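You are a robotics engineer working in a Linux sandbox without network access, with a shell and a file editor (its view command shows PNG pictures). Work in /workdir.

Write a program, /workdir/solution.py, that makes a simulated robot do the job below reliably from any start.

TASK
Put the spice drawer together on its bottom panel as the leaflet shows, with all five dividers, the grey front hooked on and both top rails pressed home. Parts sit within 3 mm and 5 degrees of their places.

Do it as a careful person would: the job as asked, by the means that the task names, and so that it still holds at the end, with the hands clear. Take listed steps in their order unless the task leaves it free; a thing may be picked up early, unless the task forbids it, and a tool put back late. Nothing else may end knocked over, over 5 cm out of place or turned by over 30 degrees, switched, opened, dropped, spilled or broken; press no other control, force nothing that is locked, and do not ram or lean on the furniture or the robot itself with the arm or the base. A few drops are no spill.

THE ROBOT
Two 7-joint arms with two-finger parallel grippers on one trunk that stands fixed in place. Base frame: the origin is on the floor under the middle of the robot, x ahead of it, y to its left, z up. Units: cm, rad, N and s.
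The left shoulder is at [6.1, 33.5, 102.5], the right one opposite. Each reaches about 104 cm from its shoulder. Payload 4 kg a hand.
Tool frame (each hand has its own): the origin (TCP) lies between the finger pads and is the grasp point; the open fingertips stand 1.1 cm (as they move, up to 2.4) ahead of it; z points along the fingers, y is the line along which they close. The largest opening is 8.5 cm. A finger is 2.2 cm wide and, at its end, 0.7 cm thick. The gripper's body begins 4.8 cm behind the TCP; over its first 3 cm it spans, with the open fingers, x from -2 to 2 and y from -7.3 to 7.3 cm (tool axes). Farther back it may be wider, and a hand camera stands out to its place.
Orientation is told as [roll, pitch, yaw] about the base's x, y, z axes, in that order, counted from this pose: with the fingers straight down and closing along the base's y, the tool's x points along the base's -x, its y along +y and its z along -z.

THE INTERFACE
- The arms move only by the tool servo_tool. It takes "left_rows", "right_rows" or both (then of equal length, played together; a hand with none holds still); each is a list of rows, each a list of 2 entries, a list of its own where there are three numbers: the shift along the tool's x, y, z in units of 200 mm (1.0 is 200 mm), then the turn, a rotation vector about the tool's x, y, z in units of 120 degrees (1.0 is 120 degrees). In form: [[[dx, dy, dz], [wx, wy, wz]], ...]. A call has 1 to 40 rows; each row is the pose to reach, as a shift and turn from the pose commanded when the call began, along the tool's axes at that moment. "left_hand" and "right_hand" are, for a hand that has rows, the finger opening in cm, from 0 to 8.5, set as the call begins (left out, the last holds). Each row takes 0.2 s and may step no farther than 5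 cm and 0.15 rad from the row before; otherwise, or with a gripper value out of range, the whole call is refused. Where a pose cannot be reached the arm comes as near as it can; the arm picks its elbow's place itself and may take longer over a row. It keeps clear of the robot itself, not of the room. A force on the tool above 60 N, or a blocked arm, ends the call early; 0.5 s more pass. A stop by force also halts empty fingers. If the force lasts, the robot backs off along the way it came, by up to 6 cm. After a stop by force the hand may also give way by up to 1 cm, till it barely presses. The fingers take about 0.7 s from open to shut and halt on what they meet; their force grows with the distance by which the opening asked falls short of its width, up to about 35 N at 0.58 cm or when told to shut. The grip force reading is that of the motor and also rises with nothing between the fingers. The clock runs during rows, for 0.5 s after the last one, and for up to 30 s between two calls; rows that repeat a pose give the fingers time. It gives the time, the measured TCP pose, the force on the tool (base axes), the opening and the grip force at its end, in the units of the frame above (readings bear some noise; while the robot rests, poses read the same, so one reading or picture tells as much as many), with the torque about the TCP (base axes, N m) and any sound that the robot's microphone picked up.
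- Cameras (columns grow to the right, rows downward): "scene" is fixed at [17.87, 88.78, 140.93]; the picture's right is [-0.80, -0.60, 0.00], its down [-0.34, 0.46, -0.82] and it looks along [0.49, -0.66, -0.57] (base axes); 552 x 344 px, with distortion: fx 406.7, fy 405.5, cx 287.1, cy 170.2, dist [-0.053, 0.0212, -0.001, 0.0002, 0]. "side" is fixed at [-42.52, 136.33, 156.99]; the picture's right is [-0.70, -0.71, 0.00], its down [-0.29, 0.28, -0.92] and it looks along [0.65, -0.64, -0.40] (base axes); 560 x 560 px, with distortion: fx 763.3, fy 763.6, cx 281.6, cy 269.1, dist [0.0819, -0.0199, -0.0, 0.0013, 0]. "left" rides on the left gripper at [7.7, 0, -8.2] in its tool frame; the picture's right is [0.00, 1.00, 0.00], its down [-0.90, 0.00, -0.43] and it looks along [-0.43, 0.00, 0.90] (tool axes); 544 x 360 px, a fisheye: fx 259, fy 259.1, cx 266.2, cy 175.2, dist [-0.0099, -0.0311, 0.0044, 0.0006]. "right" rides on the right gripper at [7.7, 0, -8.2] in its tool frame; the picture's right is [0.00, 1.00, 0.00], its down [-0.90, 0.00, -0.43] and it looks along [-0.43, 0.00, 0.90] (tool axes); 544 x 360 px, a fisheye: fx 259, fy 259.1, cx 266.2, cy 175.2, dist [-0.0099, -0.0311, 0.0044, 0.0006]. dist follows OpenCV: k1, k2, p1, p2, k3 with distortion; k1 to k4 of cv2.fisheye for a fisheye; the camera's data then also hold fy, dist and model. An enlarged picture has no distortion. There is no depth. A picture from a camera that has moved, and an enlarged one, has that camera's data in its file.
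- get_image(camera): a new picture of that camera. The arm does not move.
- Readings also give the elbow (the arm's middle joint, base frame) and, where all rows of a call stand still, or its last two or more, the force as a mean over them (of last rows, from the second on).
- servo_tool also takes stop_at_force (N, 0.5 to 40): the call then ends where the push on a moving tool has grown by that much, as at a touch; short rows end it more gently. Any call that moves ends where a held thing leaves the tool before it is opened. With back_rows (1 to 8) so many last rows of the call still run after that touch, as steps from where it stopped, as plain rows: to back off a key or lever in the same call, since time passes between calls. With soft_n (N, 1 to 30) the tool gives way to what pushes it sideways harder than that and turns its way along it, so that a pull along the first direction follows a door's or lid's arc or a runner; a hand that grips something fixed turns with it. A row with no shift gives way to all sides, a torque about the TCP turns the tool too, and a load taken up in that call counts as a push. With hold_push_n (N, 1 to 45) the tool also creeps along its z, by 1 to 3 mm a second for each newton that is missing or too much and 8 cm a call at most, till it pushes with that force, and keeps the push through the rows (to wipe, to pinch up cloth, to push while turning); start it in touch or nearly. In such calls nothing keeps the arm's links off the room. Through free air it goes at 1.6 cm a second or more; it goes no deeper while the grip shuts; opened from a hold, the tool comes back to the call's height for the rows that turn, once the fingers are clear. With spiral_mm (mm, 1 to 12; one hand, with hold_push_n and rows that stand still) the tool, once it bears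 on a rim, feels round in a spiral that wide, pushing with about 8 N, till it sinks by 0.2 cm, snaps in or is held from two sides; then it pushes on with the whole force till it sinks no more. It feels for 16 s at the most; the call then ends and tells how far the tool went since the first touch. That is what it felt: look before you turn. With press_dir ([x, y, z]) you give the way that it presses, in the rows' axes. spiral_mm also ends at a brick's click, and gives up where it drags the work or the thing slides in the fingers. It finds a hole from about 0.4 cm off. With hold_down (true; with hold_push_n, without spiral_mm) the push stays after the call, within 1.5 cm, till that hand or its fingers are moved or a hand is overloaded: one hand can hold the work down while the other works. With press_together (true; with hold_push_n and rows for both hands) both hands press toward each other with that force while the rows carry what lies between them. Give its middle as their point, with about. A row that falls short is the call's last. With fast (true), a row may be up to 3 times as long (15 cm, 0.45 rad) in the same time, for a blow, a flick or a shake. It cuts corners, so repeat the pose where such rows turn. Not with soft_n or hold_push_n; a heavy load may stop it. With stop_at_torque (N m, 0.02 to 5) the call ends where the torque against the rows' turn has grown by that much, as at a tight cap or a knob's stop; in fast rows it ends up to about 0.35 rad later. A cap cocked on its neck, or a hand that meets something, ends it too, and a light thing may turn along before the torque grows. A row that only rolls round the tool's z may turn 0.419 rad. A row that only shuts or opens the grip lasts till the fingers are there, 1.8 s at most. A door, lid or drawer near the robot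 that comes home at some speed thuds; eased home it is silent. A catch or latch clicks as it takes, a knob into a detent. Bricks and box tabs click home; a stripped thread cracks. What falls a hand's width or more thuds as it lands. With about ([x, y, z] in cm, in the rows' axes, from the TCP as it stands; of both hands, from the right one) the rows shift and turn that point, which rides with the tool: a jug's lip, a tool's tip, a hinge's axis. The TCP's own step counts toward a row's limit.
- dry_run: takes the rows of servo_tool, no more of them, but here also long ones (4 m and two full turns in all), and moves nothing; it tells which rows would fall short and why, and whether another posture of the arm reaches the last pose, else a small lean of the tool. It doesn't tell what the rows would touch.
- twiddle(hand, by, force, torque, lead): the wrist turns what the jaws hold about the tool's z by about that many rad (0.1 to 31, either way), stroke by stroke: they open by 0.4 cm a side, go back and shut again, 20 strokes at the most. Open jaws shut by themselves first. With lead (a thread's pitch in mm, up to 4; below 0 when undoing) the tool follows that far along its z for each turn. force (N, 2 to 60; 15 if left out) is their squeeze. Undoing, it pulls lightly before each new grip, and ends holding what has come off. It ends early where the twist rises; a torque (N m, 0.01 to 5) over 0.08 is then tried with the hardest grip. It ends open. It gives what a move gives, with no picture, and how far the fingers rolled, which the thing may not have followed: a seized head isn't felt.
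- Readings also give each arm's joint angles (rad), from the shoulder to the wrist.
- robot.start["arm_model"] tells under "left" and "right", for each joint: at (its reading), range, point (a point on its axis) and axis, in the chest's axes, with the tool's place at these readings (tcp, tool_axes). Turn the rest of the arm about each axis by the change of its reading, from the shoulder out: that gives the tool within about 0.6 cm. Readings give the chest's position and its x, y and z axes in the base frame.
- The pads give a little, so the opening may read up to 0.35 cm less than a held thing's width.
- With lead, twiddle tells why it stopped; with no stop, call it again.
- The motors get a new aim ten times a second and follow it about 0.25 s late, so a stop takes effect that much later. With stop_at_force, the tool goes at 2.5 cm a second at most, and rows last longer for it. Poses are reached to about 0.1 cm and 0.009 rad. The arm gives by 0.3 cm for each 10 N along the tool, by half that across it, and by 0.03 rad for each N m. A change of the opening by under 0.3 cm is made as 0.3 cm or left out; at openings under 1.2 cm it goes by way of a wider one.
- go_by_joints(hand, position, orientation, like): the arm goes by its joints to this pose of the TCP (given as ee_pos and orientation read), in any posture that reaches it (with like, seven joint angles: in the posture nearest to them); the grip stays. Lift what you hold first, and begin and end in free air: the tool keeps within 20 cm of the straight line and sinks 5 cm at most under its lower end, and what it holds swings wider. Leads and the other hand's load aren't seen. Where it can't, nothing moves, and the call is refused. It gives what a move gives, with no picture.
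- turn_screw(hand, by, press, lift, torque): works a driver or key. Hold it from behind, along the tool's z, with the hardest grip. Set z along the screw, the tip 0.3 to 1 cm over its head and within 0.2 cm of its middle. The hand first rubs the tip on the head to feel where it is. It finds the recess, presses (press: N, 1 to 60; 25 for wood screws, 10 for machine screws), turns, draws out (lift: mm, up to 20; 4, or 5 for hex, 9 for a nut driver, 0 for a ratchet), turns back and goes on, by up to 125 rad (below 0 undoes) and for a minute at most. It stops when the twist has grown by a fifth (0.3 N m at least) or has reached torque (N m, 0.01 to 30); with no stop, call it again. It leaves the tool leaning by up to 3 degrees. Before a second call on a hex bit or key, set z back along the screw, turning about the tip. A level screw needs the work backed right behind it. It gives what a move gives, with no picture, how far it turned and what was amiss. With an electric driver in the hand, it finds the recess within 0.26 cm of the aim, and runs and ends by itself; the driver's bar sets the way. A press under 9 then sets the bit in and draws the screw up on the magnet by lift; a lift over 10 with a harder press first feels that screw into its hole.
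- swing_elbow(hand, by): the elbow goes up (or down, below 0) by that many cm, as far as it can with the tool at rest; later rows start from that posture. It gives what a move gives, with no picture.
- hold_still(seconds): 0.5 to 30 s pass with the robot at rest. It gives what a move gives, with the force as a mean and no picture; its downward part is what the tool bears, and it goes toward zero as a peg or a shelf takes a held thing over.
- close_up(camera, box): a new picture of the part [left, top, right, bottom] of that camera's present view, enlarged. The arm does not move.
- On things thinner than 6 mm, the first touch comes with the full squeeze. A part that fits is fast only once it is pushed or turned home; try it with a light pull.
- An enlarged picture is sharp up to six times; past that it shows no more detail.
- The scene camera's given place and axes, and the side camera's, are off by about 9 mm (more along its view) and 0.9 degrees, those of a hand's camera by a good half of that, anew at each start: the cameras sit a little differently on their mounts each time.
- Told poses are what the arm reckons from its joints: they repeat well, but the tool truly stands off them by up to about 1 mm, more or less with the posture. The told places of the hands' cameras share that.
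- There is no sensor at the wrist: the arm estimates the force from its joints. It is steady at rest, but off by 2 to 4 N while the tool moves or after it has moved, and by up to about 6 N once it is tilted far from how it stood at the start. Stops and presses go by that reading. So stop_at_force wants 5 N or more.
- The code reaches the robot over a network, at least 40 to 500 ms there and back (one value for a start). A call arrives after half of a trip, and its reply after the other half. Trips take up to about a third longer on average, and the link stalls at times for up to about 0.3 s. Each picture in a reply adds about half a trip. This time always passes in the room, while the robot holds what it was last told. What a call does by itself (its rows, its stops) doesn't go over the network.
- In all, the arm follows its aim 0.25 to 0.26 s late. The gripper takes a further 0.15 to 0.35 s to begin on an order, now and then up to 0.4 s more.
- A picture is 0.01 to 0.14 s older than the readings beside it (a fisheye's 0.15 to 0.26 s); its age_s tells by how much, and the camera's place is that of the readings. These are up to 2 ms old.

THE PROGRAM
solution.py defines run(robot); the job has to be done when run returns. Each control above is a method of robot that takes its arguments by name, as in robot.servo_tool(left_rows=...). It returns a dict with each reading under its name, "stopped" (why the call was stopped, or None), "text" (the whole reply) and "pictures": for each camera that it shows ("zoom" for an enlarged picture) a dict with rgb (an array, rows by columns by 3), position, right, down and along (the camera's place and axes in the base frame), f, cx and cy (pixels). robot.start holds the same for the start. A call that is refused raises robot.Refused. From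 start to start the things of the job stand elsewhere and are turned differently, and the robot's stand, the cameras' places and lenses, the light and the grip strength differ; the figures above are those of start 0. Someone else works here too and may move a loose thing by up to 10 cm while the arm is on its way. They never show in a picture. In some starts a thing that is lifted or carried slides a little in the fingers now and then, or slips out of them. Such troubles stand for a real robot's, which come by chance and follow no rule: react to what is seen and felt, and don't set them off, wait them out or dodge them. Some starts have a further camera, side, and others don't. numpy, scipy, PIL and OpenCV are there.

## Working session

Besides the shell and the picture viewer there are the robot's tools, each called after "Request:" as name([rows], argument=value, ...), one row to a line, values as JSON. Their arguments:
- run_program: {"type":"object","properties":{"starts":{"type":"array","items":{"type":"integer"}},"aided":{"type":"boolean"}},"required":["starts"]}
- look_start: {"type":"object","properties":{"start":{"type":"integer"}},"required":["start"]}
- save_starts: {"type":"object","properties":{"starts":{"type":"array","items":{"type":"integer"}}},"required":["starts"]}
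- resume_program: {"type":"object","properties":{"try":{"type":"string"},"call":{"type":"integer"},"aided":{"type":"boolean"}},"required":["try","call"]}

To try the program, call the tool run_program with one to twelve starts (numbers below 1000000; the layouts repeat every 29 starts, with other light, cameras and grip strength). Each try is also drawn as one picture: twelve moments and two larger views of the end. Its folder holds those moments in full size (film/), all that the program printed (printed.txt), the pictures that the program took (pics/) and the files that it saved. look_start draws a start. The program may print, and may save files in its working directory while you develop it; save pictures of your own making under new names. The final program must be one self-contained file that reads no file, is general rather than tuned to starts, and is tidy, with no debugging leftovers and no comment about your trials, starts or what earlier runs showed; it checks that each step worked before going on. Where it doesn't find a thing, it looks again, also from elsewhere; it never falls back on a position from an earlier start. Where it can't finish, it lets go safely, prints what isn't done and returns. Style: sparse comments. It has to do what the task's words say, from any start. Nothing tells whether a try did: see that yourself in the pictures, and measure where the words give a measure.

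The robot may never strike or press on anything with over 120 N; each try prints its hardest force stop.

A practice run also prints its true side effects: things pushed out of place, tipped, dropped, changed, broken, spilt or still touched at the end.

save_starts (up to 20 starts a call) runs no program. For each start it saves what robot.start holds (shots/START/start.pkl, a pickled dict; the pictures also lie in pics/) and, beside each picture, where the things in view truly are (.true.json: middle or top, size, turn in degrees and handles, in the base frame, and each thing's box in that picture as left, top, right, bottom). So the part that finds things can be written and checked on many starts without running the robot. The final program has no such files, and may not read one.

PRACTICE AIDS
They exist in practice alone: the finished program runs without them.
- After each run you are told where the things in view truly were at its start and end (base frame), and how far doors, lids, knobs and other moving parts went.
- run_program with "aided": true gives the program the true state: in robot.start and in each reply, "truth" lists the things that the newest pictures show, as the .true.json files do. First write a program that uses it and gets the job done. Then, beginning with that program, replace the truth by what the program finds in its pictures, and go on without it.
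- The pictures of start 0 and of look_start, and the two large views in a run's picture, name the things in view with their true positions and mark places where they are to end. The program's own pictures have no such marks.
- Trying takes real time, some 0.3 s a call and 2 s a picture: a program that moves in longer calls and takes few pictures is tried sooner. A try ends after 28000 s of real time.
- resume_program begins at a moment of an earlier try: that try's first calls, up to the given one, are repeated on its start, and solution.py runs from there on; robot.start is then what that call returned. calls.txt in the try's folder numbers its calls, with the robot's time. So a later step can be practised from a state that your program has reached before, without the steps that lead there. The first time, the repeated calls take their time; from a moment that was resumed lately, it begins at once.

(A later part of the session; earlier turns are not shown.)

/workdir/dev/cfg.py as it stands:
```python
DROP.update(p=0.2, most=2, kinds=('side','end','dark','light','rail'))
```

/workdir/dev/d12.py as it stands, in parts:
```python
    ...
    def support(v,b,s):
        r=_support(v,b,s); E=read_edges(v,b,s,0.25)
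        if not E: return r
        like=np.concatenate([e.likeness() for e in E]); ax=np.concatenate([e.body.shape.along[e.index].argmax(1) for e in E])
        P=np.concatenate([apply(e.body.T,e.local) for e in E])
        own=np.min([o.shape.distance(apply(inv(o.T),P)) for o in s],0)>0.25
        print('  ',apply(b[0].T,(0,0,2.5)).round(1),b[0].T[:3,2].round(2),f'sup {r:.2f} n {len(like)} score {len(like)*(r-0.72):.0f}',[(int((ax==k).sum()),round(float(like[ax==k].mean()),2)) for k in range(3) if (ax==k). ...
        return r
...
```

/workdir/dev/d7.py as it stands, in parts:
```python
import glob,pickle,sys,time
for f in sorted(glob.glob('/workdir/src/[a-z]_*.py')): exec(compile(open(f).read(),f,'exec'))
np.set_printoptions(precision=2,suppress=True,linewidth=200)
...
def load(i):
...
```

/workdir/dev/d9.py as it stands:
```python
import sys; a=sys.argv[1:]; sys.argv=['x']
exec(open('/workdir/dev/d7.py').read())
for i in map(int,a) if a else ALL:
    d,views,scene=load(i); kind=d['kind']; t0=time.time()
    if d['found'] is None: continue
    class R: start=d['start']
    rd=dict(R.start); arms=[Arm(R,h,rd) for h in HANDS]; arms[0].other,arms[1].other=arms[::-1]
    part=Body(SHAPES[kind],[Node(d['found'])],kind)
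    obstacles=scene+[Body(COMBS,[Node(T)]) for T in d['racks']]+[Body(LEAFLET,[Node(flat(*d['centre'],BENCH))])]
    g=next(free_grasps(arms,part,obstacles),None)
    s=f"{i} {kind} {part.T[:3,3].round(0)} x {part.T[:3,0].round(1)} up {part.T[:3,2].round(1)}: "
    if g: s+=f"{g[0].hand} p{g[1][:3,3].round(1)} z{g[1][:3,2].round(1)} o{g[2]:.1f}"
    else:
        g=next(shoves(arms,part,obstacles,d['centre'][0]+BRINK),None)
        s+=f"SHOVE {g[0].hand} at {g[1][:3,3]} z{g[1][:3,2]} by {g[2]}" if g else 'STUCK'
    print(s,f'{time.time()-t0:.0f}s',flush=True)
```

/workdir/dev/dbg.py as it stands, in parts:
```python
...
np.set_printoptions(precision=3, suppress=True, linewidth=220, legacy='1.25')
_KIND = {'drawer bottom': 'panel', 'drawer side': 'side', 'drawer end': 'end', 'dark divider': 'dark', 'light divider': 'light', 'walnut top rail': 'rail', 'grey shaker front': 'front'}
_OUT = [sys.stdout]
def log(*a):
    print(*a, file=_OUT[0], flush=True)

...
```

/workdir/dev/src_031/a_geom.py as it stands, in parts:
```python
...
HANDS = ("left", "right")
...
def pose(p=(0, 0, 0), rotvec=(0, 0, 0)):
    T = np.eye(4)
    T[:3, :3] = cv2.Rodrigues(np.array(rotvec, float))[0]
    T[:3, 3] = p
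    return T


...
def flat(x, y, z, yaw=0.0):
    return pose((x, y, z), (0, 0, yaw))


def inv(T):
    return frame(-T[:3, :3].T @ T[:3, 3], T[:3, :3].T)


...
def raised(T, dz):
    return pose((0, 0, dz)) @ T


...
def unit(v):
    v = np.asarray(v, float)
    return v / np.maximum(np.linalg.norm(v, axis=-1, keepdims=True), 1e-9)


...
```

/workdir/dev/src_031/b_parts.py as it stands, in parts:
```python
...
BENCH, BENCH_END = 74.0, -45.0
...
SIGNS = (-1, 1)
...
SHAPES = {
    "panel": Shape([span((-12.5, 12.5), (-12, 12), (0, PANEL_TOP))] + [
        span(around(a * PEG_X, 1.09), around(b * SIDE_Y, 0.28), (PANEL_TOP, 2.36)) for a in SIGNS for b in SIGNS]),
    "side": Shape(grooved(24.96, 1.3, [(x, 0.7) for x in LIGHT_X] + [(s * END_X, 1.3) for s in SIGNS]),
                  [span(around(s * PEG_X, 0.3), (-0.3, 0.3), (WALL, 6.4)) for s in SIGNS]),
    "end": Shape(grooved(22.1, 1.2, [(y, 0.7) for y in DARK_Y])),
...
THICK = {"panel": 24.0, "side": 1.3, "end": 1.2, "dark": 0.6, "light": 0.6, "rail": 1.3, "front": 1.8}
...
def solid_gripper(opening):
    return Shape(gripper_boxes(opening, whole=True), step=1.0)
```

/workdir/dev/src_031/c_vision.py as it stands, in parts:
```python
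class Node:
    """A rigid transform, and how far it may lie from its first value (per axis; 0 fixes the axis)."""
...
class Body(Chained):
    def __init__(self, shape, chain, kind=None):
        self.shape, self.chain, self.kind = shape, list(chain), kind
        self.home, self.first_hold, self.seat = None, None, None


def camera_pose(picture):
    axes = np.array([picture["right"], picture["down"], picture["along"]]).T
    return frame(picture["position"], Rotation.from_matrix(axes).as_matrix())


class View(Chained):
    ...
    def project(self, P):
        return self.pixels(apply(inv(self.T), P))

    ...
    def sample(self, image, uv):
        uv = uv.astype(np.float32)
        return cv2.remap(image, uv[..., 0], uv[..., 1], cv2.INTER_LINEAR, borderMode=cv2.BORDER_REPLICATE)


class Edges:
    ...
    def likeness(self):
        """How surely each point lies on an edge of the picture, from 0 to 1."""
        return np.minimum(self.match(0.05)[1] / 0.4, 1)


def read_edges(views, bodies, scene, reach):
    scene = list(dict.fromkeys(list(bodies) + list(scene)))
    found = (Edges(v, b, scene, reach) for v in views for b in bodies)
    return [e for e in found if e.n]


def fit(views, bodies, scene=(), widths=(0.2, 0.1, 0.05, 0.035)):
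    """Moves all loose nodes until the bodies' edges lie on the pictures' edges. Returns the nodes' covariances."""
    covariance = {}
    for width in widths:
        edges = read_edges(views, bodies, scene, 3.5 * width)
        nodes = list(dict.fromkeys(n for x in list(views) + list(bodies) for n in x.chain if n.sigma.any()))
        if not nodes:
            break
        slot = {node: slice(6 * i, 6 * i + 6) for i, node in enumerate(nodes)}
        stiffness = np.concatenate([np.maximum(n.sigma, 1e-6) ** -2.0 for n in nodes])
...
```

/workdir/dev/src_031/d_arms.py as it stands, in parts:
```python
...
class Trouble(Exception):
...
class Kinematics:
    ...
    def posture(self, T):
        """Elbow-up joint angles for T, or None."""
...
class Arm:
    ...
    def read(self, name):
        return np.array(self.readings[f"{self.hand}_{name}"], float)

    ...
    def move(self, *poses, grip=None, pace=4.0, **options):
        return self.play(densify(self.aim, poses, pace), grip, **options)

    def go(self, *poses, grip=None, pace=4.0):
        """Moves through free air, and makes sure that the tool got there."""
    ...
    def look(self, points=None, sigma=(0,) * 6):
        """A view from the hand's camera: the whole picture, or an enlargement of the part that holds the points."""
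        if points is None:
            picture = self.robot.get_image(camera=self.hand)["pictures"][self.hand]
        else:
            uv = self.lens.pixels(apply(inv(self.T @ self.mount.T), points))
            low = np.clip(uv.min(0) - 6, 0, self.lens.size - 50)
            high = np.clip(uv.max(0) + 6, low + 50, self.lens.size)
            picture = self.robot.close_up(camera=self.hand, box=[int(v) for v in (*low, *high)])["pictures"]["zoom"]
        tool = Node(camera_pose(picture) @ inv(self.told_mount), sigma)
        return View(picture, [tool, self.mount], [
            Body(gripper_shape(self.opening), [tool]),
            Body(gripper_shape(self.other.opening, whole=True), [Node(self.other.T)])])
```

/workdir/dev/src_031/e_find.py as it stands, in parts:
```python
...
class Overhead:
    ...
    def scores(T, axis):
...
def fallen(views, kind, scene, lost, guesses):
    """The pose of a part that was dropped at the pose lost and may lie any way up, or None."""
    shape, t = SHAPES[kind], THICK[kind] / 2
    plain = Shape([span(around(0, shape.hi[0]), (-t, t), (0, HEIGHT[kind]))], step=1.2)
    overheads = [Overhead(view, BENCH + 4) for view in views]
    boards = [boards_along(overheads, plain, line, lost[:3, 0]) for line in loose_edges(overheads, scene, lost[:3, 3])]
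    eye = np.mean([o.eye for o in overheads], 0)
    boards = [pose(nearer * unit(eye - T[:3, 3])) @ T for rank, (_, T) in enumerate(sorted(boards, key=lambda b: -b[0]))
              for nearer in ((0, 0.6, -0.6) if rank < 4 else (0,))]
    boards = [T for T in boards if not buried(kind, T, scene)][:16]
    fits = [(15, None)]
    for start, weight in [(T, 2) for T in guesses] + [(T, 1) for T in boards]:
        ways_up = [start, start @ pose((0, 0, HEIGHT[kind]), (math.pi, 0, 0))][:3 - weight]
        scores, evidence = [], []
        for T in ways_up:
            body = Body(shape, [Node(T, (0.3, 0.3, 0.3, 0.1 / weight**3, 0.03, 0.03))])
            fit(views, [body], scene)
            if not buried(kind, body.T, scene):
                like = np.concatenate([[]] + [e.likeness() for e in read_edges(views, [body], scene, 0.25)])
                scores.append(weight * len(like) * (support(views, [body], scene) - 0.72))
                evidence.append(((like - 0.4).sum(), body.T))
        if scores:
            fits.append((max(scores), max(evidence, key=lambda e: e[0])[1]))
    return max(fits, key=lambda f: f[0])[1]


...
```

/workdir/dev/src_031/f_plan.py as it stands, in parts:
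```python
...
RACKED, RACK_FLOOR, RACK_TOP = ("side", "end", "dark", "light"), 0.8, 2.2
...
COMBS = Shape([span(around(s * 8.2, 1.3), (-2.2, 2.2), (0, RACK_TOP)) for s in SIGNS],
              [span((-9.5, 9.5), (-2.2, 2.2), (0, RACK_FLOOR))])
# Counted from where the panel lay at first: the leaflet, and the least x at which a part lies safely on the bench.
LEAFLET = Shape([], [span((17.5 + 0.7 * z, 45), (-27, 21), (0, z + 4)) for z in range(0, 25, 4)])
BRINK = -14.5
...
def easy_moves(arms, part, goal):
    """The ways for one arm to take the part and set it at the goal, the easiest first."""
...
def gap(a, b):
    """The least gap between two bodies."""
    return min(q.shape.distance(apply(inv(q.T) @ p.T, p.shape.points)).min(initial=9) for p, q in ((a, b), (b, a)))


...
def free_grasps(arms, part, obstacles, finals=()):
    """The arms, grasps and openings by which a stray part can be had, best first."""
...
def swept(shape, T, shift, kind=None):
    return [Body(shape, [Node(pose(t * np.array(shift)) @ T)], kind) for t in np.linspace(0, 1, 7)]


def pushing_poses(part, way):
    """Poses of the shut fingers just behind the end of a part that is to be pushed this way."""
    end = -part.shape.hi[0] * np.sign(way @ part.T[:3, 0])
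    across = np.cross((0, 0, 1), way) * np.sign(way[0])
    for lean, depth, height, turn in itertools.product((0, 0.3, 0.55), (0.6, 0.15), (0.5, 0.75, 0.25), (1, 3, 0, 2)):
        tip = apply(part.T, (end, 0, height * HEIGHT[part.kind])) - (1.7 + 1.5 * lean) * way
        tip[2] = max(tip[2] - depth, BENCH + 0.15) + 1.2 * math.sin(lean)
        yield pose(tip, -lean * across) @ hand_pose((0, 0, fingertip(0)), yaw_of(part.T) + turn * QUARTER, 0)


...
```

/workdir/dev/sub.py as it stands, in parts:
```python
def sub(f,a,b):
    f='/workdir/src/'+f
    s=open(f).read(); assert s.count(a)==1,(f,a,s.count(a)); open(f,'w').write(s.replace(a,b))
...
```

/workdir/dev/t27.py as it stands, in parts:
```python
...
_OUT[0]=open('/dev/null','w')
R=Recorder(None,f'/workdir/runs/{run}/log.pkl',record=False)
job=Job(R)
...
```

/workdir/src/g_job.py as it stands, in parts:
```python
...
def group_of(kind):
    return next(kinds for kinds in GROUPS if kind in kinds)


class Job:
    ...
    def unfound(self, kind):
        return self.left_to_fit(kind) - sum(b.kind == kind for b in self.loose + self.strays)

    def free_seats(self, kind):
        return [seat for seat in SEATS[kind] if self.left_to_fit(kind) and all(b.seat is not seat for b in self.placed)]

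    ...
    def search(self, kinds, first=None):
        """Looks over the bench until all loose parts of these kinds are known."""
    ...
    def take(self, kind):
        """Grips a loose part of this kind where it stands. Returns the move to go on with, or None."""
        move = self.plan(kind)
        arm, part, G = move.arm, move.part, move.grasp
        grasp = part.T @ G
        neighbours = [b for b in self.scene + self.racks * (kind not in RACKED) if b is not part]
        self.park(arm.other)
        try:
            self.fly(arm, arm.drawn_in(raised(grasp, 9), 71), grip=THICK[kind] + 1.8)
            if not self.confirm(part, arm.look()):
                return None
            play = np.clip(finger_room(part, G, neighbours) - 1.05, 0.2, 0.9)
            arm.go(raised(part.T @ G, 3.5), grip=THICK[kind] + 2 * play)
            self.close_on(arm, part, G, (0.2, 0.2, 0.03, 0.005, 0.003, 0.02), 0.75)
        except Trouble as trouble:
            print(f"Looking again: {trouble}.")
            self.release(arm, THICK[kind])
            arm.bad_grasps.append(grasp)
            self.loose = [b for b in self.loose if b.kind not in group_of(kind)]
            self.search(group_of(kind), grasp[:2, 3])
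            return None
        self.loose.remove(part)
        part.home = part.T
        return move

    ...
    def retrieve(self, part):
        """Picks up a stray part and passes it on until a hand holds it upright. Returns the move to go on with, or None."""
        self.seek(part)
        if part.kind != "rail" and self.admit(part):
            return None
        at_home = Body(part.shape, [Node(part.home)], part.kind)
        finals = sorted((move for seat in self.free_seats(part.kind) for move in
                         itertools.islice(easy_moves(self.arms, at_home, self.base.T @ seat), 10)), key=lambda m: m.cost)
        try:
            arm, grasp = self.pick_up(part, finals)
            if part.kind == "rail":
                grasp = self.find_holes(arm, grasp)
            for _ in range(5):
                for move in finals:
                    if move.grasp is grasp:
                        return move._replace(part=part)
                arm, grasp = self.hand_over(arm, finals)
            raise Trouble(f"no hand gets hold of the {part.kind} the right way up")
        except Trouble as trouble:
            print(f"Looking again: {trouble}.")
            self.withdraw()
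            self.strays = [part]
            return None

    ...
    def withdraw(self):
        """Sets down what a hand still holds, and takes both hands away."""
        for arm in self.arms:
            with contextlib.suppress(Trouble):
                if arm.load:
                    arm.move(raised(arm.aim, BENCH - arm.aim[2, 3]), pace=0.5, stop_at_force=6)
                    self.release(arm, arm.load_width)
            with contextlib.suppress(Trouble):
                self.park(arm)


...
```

```bash
cd /workdir; cat > /tmp/e.py <<'EOF'
exec(open('dev/sub.py').read())
sub('e_find.py', """                like = np.concatenate([[]] + [e.likeness() for e in read_edges(views, [body], scene, 0.25)])
                scores.append(weight * len(like) * (support(views, [body], scene) - 0.72))
""", """                like = np.concatenate([[0]] + [e.likeness() for e in read_edges(views, [body], scene, 0.25)])
                scores.append(weight * len(like) * (max(support(views, [body], scene), like.mean() - 0.08) - 0.72))
""")
EOF
python3 /tmp/e.py
(OMP_NUM_THREADS=1 python3 dev/d7.py 0 > /tmp/d7_0.log 2>&1 &) ; OMP_NUM_THREADS=1 python3 dev/d7.py 1 > /tmp/d7_1.log 2>&1; sleep 20; cat /tmp/d7_0.log /tmp/d7_1.log | sort -n | cut -c1-130
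```

```text
0 026_start140_192.pkl end 12s base 0.93 err [-0.01  0.1   0.02] tilt 7/7 sup 0.95
1 026_start140_65.pkl side 13s base 0.92 err [0.08 0.05 0.07] tilt 90/90 sup 0.84
2 026_start141_268.pkl light 11s base 0.83 err [-0.05  0.04  0.03] tilt 89/90 sup 0.92
3 026_start142_177.pkl end 10s base 0.91 err [ 0.02  0.14 -0.  ] tilt 131/129 sup 0.88
4 026_start143_63.pkl side 15s base 0.91 err [ 0.06  0.01 -0.04] tilt 0/0 sup 0.95
5 027_start142_166.pkl end 10s base 0.89 err [0.04 0.   0.02] tilt 0/0 sup 0.96
6 027_start142_225.pkl dark 10s base 0.87 err [-0.06  0.01  0.05] tilt 0/0 sup 0.86
7 027_start142_320.pkl light 10s base 0.86 err [0.03 0.09 0.11] tilt 113/116 sup 0.87
8 027_start142_368.pkl light 11s base 0.85 err [-0.02  0.07  0.15] tilt 110/112 sup 0.87
9 027_start143_361.pkl dark 10s base 0.82 err [-0.01  0.11 -0.08] tilt 94/90 sup 0.93
10 027_start143_76.pkl side 16s base 0.73 err [0.03 0.04 0.08] tilt 104/106 sup 0.78
11 027_start144_197.pkl end 10s base 0.89 err [-0.04 -0.1  -0.05] tilt 0/0 sup 0.84
12 027_start144_220.pkl dark 11s base 0.83 err [-0.04 -0.   -0.1 ] tilt 35/35 sup 0.87
13 027_start144_266.pkl dark 11s base 0.88 err [-0.   -0.03 -0.07] tilt 34/35 sup 0.87
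14 027_start145_100.pkl side 11s base 0.94 err [-0.05  0.03  0.1 ] tilt 90/90 sup 0.95
15 027_start146_140.pkl end 11s base 0.95 err [ 0.11  0.02 -0.02] tilt 16/16 sup 0.95
16 027_start146_202.pkl end 11s base 0.91 err [ 0.14  0.   -0.02] tilt 22/22 sup 0.94
17 027_start146_324.pkl dark 11s base 0.86 err [ 0.06  0.   -0.  ] tilt 0/0 sup 0.92
18 027_start147_221.pkl dark 10s base 0.89 err [ 0.   -0.05 -0.03] tilt 0/0 sup 0.92
19 027_start147_288.pkl light 11s base 0.79 err [ 0.15 -0.06  0.12] tilt 90/90 sup 0.90
20 027_start147_399.pkl light 11s base 0.79 err [ 0.12 -0.    0.14] tilt 90/91 sup 0.94
21 027_start148_102.pkl side 9s base 0.88 err [0.12 0.12 0.12] tilt 91/90 sup 0.85
22 027_start149_115.pkl side 14s base 0.93 err [-0.02  0.06 -0.  ] tilt 0/0 sup 0.94
23 027_start149_170.pkl end 12s base 0.91 err [ 0.01 -0.02  0.01] tilt 0/0 sup 0.95
24 027_start149_444.pkl front 19s base 0.88 err [-0.02  0.06 -0.2 ] tilt 61/61 sup 0.92
25 027_start149_54.pkl side 12s base 0.88 err [0.03 0.05 0.06] tilt 0/0 sup 0.96
26 032_start156_146.pkl side 11s base 0.94 err [ 0.06 -0.01  0.07] tilt 89/90 sup 0.86
27 032_start156_231.pkl end 11s base 0.92 err [-0.01 -0.01  0.01] tilt 0/0 sup 0.88
28 032_start156_534.pkl rail 12s base 0.87 err [ 0.03  0.14 -0.09] tilt 0/0 sup 0.99
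29 032_start156_60.pkl side 16s base 0.92 err [0.07 0.03 0.07] tilt 0/0 sup 0.93
30 032_start157_62.pkl side 14s base 0.75 err [0.02 0.05 0.01] tilt 0/0 sup 0.91
31 032_start158_219.pkl dark 9s base 0.82 err [ 0.19 -0.01  0.07] tilt 87/87 sup 0.93
32 032_start158_349.pkl light 11s base 0.88 err [ 0.19  0.03 -0.01] tilt 0/0 sup 0.85
33 032_start159_184.pkl dark 11s base 0.82 err [ 0.13 -0.95  0.09] tilt 22/0 sup 0.84
34 032_start159_349.pkl light 10s base 0.87 err [-0.05  0.06 -0.06] tilt 0/0 sup 0.83
35 032_start160_129.pkl end 10s base 0.95 err [ 0.01  0.01 -0.04] tilt 16/16 sup 0.95
36 032_start161_164.pkl end 9s base 0.86 err [ 0.04  0.06 -0.04] tilt 88/90 sup 0.94
37 032_start161_348.pkl light 8s base 0.81 err [ 0.01 -0.    0.09] tilt 91/92 sup 0.93
38 032_start162_457.pkl rail 15s base 0.93 err [-0.04 -0.08  0.02] tilt 0/0 sup 1.00
39 032_start163_333.pkl light 11s base 0.86 err [0.07 0.12 0.02] tilt 0/0 sup 0.95
40 032_start163_388.pkl light 10s base 0.89 err [0.08 0.14 0.  ] tilt 0/0 sup 0.77
41 032_start164_323.pkl light 11s base 0.79 err [ 0.05 -0.05  0.13] tilt 90/91 sup 0.93
42 032_start164_407.pkl light 10s base 0.76 err [0.04 0.02 0.04] tilt 91/92 sup 0.94
43 032_start165_348.pkl light 11s base 0.88 err [ 0.1   0.01 -0.06] tilt 0/0 sup 0.84
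44 032_start166_188.pkl end 10s base 0.95 err [ 0.11 -0.01 -0.09] tilt 17/17 sup 0.97
45 032_start166_375.pkl light 12s base 0.86 err [ 0.01  0.   -0.05] tilt 0/0 sup 0.96
46 032_start166_61.pkl side 16s base 0.96 err [0.05 0.07 0.02] tilt 26/27 sup 0.90
47 032_start167_158.pkl end 12s base 0.90 err [-0.06  0.03 -0.03] tilt 90/90 sup 0.94
48 032_start167_280.pkl dark 10s base 0.83 err [ 0.07  0.1  -0.03] tilt 90/90 sup 0.88
100  end 13s base 0.92 err [0.07 0.08 0.05] tilt 0/0 sup 0.96
101  end 9s base 0.90 err [0.05 0.01 0.03] tilt 22/22 sup 0.94
102  dark 10s base 0.90 err [0.05 0.   0.05] tilt 91/90 sup 0.96
103  dark 12s base 0.83 err [ 0.08  0.12 -0.09] tilt 49/51 sup 0.94
104  side 15s base 0.71 err [-0.03 -0.13 -0.  ] tilt 1/0 sup 0.96
105  side 14s base 0.95 err [-0.03 -0.07  0.02] tilt 27/27 sup 0.89
106  end 12s base 0.94 err [ 0.01 -0.02  0.01] tilt 0/0 sup 0.98
107  end 13s base 0.87 err [ 0.05 -0.05  0.  ] tilt 0/0 sup 0.88
108  end 11s base 0.88 err [ 0.01 -0.02  0.09] tilt 90/90 sup 0.85
109  end 11s base 0.74
110  dark 13s base 0.82 err [0.11 0.04 0.02] tilt 80/81 sup 0.86
111  dark 10s base 0.85 err [0.14 0.04 0.02] tilt 98/97 sup 0.94
112  dark 12s base 0.89 err [ 0.11  0.08 -0.04] tilt 17/17 sup 0.91
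113  dark 11s base 0.83 err [0.08 0.1  0.1 ] tilt 88/90 sup 0.98
114  side 17s base 0.83 err [-0.09 -0.02 -0.  ] tilt 84/83 sup 0.80
115  side 10s base 0.69 err [-0.14  0.06  0.07] tilt 90/89 sup 0.86
116  light 12s base 0.81 err [ 0.02 -0.03 -0.  ] tilt 59/59 sup 0.85
117  light 12s base 0.84 err [-0.01 -0.01 -0.01] tilt 0/0 sup 0.80
118  end 9s base 0.88 err [0.03 0.03 0.04] tilt 90/90 sup 0.83
120  light 12s base 0.86 err [0.04 0.04 0.04] tilt 92/90 sup 0.93
121  light 11s base 0.79 err [0.06 0.09 0.07] tilt 91/91 sup 0.92
122  light 11s base 0.91 err [0.05 0.04 0.16] tilt 95/90 sup 0.99
123  light 11s base 0.89 err [ 0.02 -0.02  0.07] tilt 2/2 sup 0.95
```

```bash
cd /workdir; cat > dev/d13.py <<'EOF'
import sys; a=sys.argv[1:]; sys.argv=['x']
exec(open('/workdir/dev/d7.py').read())
for i in map(int,a):
    d,views,scene=load(i); kind=d['kind']
    class R: start=d['start']
    rd=dict(R.start); arms=[Arm(R,h,rd) for h in HANDS]; arms[0].other,arms[1].other=arms[::-1]
    part=Body(SHAPES[kind],[Node(d['found'])],kind)
    obstacles=scene+[Body(COMBS,[Node(T)],'comb') for T in d['racks']]+[Body(LEAFLET,[Node(flat(*d['centre'],BENCH))],'leaflet')]
    near = [b for b in obstacles if np.linalg.norm((b.T - part.T)[:2, 3]) < 45]
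    print(part.T[:3,3],d['centre'],[(b.kind,b.T[:3,3].round(1),round(gap(part,b),2)) for b in near if gap(part,b)<2])
    for distance, s in itertools.product((4, 6, 8, 10), SIGNS):
        way = s * unit(part.T[:3, 0] * (1, 1, 0))
        path, shift = swept(part.shape, part.T, distance * way, part.kind), (distance + 1.2) * way
        blocked = [(b.kind,round(gap(p,b),2)) for p in path for b in near if gap(p, b) < min(gap(part, b), 0) - 0.2]
        g=next(free_grasps(arms, path[-1], near), None)
        print(distance,way,'blocked',blocked[:2],path[-1].T[0,3]-d['centre'][0],'grasp',g is not None)
        if g is None: continue
        out=[]
        for T, arm in itertools.product(pushing_poses(part, way), arms):
            if any(arm.kin.posture(P) is None for P in (T, raised(T, 7), pose(shift) @ T)): continue
            down, along = (swept(solid_gripper(0), T, d) for d in ((0, 0, 6), shift))
            out.append(min((round(gap(hand,b),2),b.kind) for hands, bodies in ((along, near), (down, near + [part])) for hand in hands for b in bodies))
        print('    ',sorted(out)[::-1][:5],len(out))
EOF
timeout 550 python3 dev/d13.py 48
```

```text
[65.22 -3.71 76.41] [61.09 17.84] [('light', array([66.1, -5.9, 74.8]), np.float64(1.7)), ('light', array([66.4,  1.8, 74.8]), np.float64(0.15)), ('comb', array([66. , -5.8, 74. ]), np.float64(-0.12)), ('comb', array([66.2, -2.1, 74. ]), np.float64(-0.15)), ('comb', array([66.4,  1.6, 74. ]), np.float64(-0.08))]
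4 [ 1.   -0.05 -0.  ] blocked [('leaflet', np.float64(-0.2)), ('leaflet', np.float64(-0.87))] 8.123596978341531 grasp False
4 [-1.    0.05  0.  ] blocked [] 0.13557507989773399 grasp True
     [(np.float64(-0.37), 'leaflet'), (np.float64(-0.37), 'leaflet'), (np.float64(-0.37), 'leaflet'), (np.float64(-0.37), 'leaflet'), (np.float64(-0.44), 'leaflet')] 84
6 [ 1.   -0.05 -0.  ] blocked [('leaflet', np.float64(-0.53)), ('leaflet', np.float64(-1.53))] 10.120602452952475 grasp False
6 [-1.    0.05  0.  ] blocked [] -1.8614303947132171 grasp True
     [(np.float64(-0.37), 'leaflet'), (np.float64(-0.37), 'leaflet'), (np.float64(-0.37), 'leaflet'), (np.float64(-0.37), 'leaflet'), (np.float64(-0.44), 'leaflet')] 84
8 [ 1.   -0.05 -0.  ] blocked [('leaflet', np.float64(-0.2)), ('leaflet', np.float64(-1.53))] 12.11760792756342 grasp False
8 [-1.    0.05  0.  ] blocked [] -3.858435869324161 grasp True
     [(np.float64(-0.37), 'leaflet'), (np.float64(-0.37), 'leaflet'), (np.float64(-0.37), 'leaflet'), (np.float64(-0.37), 'leaflet'), (np.float64(-0.44), 'leaflet')] 84
10 [ 1.   -0.05 -0.  ] blocked [('leaflet', np.float64(-0.87)), ('leaflet', np.float64(-1.94))] 14.114613402174363 grasp False
10 [-1.    0.05  0.  ] blocked [] -5.855441343935112 grasp True
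     [(np.float64(-0.37), 'leaflet'), (np.float64(-0.37), 'leaflet'), (np.float64(-0.37), 'leaflet'), (np.float64(-0.37), 'leaflet'), (np.float64(-0.44), 'leaflet')] 84
```

```bash
cd /workdir; cat > /tmp/e.py <<'EOF'
exec(open('dev/sub.py').read())
sub('f_plan.py', """itertools.product((0, 0.3, 0.55), (0.6, 0.15), (0.5, 0.75, 0.25), (1, 3, 0, 2)):""",
 """itertools.product((0, 0.3, 0.55, -0.25), (0.6, 0.15), (0.5, 0.75, 0.25), (1, 3, 0, 2)):""")
sub('f_plan.py', "+ 1.2 * math.sin(lean)\n", "+ 1.2 * abs(math.sin(lean))\n")
sub('c_vision.py', "self.home, self.first_hold, self.seat = None, None, None", "self.home = self.first_hold = self.meant_for = self.seat = None")
sub('g_job.py', """        grasp = part.T @ G
        neighbours""", """        grasp, part.home, part.meant_for = part.T @ G, part.T, inv(self.base.T) @ move.goal
        neighbours""")
sub('g_job.py', """            arm.go(raised(part.T @ G, 3.5), grip=THICK[kind] + 2 * play)
""", """            arm.go(raised(part.T @ G, 3.5), grip=THICK[kind] + 2 * play)
            if kind not in RACKED and support([arm.look()], [part], self.scene) < 0.55:
                raise Trouble(f"the {kind} has moved")
""")
sub('g_job.py', """            self.search(group_of(kind), grasp[:2, 3])
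            return None
""", """            with contextlib.suppress(Trouble):
                self.search(group_of(kind), grasp[:2, 3])
            # What stands nowhere may have been knocked over.
            self.strays += [part] * bool(self.unfound(kind))
            return None
""")
sub('g_job.py', """        finals = sorted((move for seat in self.free_seats(part.kind) for move in
                         itertools.islice(easy_moves(self.arms, at_home, self.base.T @ seat), 10)), key=lambda m: m.cost)
""", """        finals = list(easy_moves(self.arms, at_home, self.base.T @ part.meant_for))
""")
EOF
python3 /tmp/e.py; grep -n "meant_for\|def fit_next" -A0 src/*.py; timeout 500 python3 dev/d9.py 48 24 33
```

```text
src/c_vision.py:28:        self.home = self.first_hold = self.meant_for = self.seat = None
--
src/g_job.py:279:        grasp, part.home, part.meant_for = part.T @ G, part.T, inv(self.base.T) @ move.goal
--
src/g_job.py:458:        finals = list(easy_moves(self.arms, at_home, self.base.T @ part.meant_for))
--
src/g_job.py:624:    def fit_next(self, kind):
48 dark [65. -4. 76.] x [-1.   0.1  0. ] up [0.1 1.  0. ]: STUCK 5s
24 front [67. 65. 75.] x [-1.  -0.3 -0. ] up [-0.3  0.8  0.5]: left p[ 1.4 -0.   9. ] z[-0.6  0.  -0.8] o3.4 0s
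33 dark [67. -2. 75.] x [1.  0.2 0. ] up [ 0.  -0.3  0.9]: STUCK 7s
```

```bash
cd /workdir; sed -i 's/finals = list(easy_moves(self.arms, at_home, self.base.T @ part.meant_for))/finals = list(itertools.islice(easy_moves(self.arms, at_home, self.base.T @ part.meant_for), 16))/' src/g_job.py; timeout 500 python3 dev/d13.py 48 33 | cut -c1-250; python3 dev/pics.py runs/032_start167 2 1.2 274 276 278 280
```

```text
[65.22 -3.71 76.41] [61.09 17.84] [('light', array([66.1, -5.9, 74.8]), np.float64(1.7)), ('light', array([66.4,  1.8, 74.8]), np.float64(0.15)), ('comb', array([66. , -5.8, 74. ]), np.float64(-0.12)), ('comb', array([66.2, -2.1, 74. ]), np.float64(-
4 [ 1.   -0.05 -0.  ] blocked [('leaflet', np.float64(-0.2)), ('leaflet', np.float64(-0.87))] 8.123596978341531 grasp False
4 [-1.    0.05  0.  ] blocked [] 0.13557507989773399 grasp True
     [(np.float64(-0.37), 'leaflet'), (np.float64(-0.37), 'leaflet'), (np.float64(-0.37), 'leaflet'), (np.float64(-0.37), 'leaflet'), (np.float64(-0.44), 'leaflet')] 84
6 [ 1.   -0.05 -0.  ] blocked [('leaflet', np.float64(-0.53)), ('leaflet', np.float64(-1.53))] 10.120602452952475 grasp False
6 [-1.    0.05  0.  ] blocked [] -1.8614303947132171 grasp True
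     [(np.float64(-0.37), 'leaflet'), (np.float64(-0.37), 'leaflet'), (np.float64(-0.37), 'leaflet'), (np.float64(-0.37), 'leaflet'), (np.float64(-0.44), 'leaflet')] 84
8 [ 1.   -0.05 -0.  ] blocked [('leaflet', np.float64(-0.2)), ('leaflet', np.float64(-1.53))] 12.11760792756342 grasp False
8 [-1.    0.05  0.  ] blocked [] -3.858435869324161 grasp True
     [(np.float64(-0.37), 'leaflet'), (np.float64(-0.37), 'leaflet'), (np.float64(-0.37), 'leaflet'), (np.float64(-0.37), 'leaflet'), (np.float64(-0.44), 'leaflet')] 84
10 [ 1.   -0.05 -0.  ] blocked [('leaflet', np.float64(-0.87)), ('leaflet', np.float64(-1.94))] 14.114613402174363 grasp False
10 [-1.    0.05  0.  ] blocked [] -5.855441343935112 grasp True
     [(np.float64(-0.37), 'leaflet'), (np.float64(-0.37), 'leaflet'), (np.float64(-0.37), 'leaflet'), (np.float64(-0.37), 'leaflet'), (np.float64(-0.44), 'leaflet')] 84
[67.09 -2.05 74.88] [65.91 14.97] [('light', array([67.7, -3.6, 74.8]), np.float64(-0.26)), ('comb', array([67.7, -3.5, 74. ]), np.float64(-0.89))]
4 [-0.99 -0.16 -0.  ] blocked [] -2.7775418113337125 grasp True
     [(np.float64(-0.36), 'light'), (np.float64(-0.36), 'light'), (np.float64(-0.36), 'light'), (np.float64(-0.36), 'light'), (np.float64(-0.36), 'light')] 52
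4 [0.99 0.16 0.  ] blocked [] 5.122225824661896 grasp True
     [(np.float64(-0.15), 'light'), (np.float64(-0.15), 'light'), (np.float64(-0.15), 'light'), (np.float64(-0.15), 'light'), (np.float64(-0.3), 'light')] 176
6 [-0.99 -0.16 -0.  ] blocked [] -4.752483720332613 grasp True
     [(np.float64(-0.36), 'light'), (np.float64(-0.36), 'light'), (np.float64(-0.36), 'light'), (np.float64(-0.36), 'light'), (np.float64(-0.36), 'light')] 52
6 [0.99 0.16 0.  ] blocked [('leaflet', np.float64(-0.25))] 7.097167733660797 grasp True
     [(np.float64(-0.26), 'light'), (np.float64(-0.26), 'light'), (np.float64(-0.3), 'light'), (np.float64(-0.3), 'light'), (np.float64(-0.3), 'light')] 168
8 [-0.99 -0.16 -0.  ] blocked [] -6.727425629331513 grasp True
     [(np.float64(-0.36), 'light'), (np.float64(-0.36), 'light'), (np.float64(-0.36), 'light'), (np.float64(-0.36), 'light'), (np.float64(-0.36), 'light')] 52
8 [0.99 0.16 0.  ] blocked [('leaflet', np.float64(-0.89)), ('leaflet', np.float64(-1.97))] 9.072109642659711 grasp True
     [(np.float64(-0.19), 'light'), (np.float64(-0.19), 'light'), (np.float64(-0.19), 'light'), (np.float64(-0.19), 'light'), (np.float64(-0.3), 'light')] 144
10 [-0.99 -0.16 -0.  ] blocked [] -8.70236753833042 grasp True
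     [(np.float64(-0.36), 'light'), (np.float64(-0.36), 'light'), (np.float64(-0.36), 'light'), (np.float64(-0.36), 'light'), (np.float64(-0.36), 'light')] 52
10 [0.99 0.16 0.  ] blocked [('leaflet', np.float64(-0.89)), ('leaflet', np.float64(-1.97))] 11.047051551658612 grasp True
     [(np.float64(-0.16), 'light'), (np.float64(-0.16), 'light'), (np.float64(-0.16), 'light'), (np.float64(-0.16), 'light'), (np.float64(-0.3), 'light')] 144
['274 right', '276 right', '278 right', '280 right']
```

View /workdir/view/m.png

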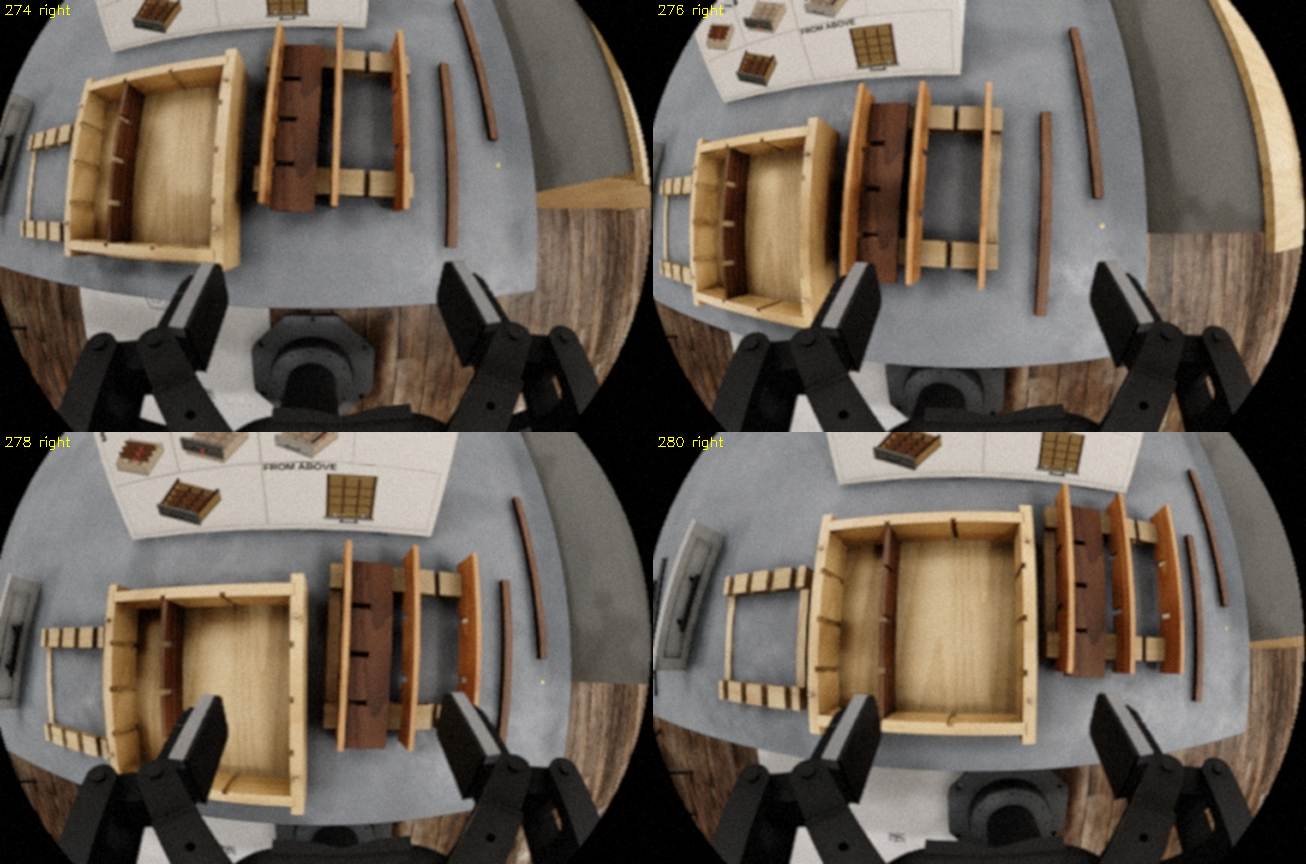

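```bash
cd /workdir; cat > /tmp/e.py <<'EOF'
exec(open('dev/sub.py').read())
sub('f_plan.py', "(0, 0.3, 0.55, -0.25)", "(0, 0.3, 0.55)")
sub('f_plan.py', "+ 1.2 * abs(math.sin(lean))\n", "+ 1.2 * math.sin(lean)\n")
EOF
python3 /tmp/e.py; cat > dev/t28.py <<'EOF'
import glob,pickle,sys
for f in sorted(glob.glob('/workdir/src/[a-z]_*.py')): exec(compile(open(f).read(),f,'exec'))
ims=[]
for r in sorted(glob.glob('runs/032_*'))+sorted(glob.glob('runs/031_*')):
    with open(r+'/log.pkl','rb') as f:
        st=pickle.load(f)[2]; c=[t for t in st['truth'] if t['name']=='drawer bottom'][0]['centre']
        while True:
            n,a,rep=pickle.load(f)
            if n=='get_image': break
    p=rep['pictures']['left']; p={**p,'rgb':cv2.imdecode(p['rgb'],1)}
    v=View(p,[Node(camera_pose(p))])
    X,Y=np.meshgrid(c[0]+np.arange(26,8,-0.1),c[1]+np.arange(26,-32,-0.15),indexing='ij')
    im=v.sample(v.rgb,v.project(np.dstack([X,Y,X*0+74])))[:,:,::-1].astype(np.uint8).copy()
    im[85,::3]=(0,0,255); im[65,::6]=(255,0,0); cv2.putText(im,r[-3:],(3,170),0,0.5,(0,255,255)); ims.append(im)
while len(ims)%3: ims.append(ims[0]*0)
cv2.imwrite('view/m.png',np.vstack([np.hstack(ims[i:i+3]) for i in range(0,len(ims),3)]))
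EOF
python3 dev/t28.py
```

```text
(no output)
```

View /workdir/view/m.png

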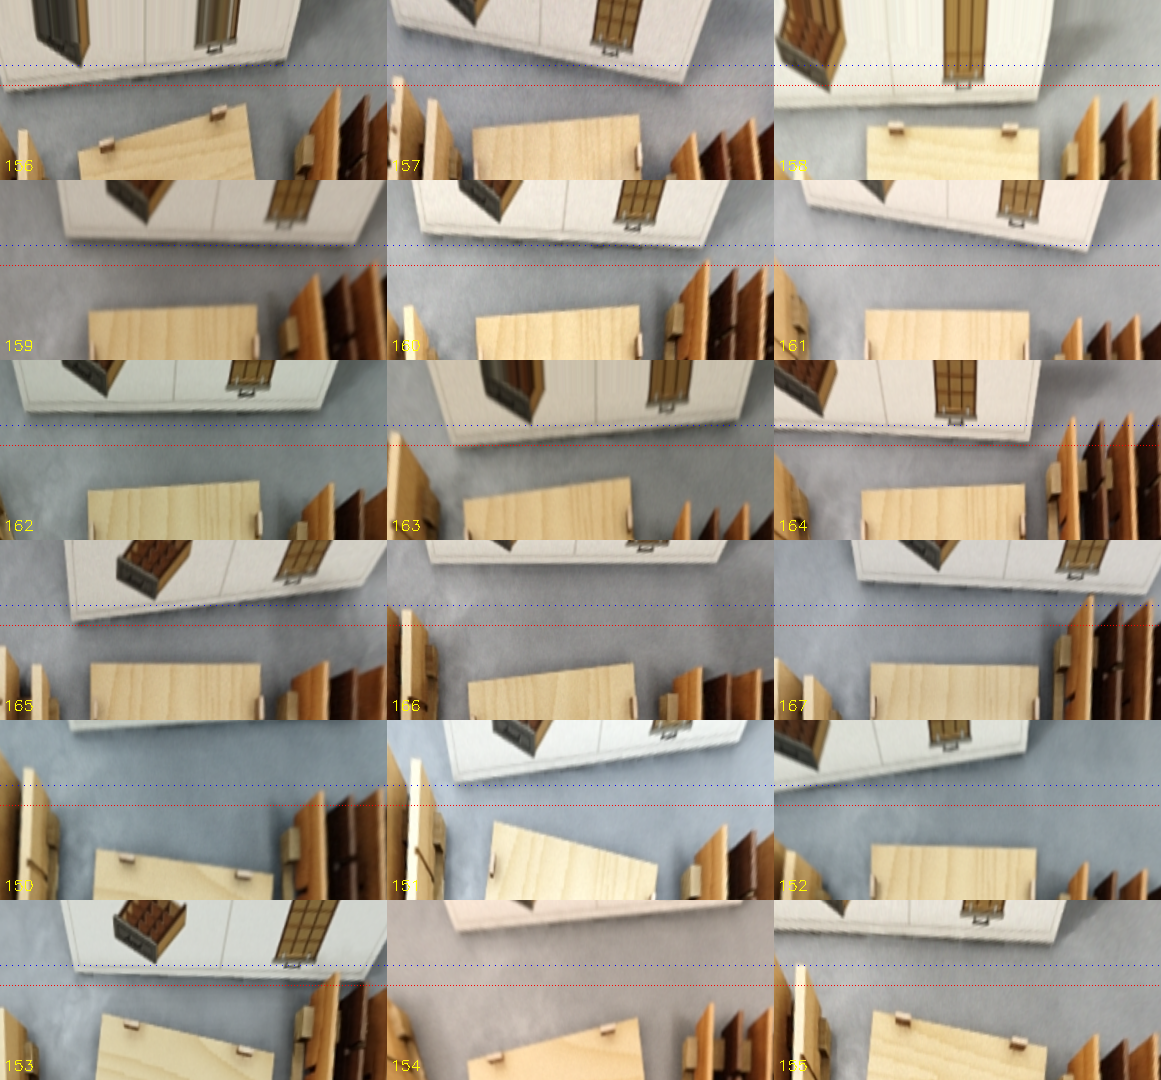

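```bash
cd /workdir; sed -i 's/span((17.5 + 0.7 \* z, 45)/span((18.5 + 0.7 * z, 45)/' src/f_plan.py; timeout 500 python3 dev/d9.py 48; rm -rf dev/src_033; cp -r src dev/src_033; dev/build.sh dev/dbg.py dev/drop.py dev/cfg.py
```

```text
48 dark [65. -4. 76.] x [-1.   0.1  0. ] up [0.1 1.  0. ]: SHOVE right at [77.43 -1.87 78.89] z[ 0.3  -0.02 -0.96] by [-5.19  0.28  0.  ] 1s
2051 solution.py
```

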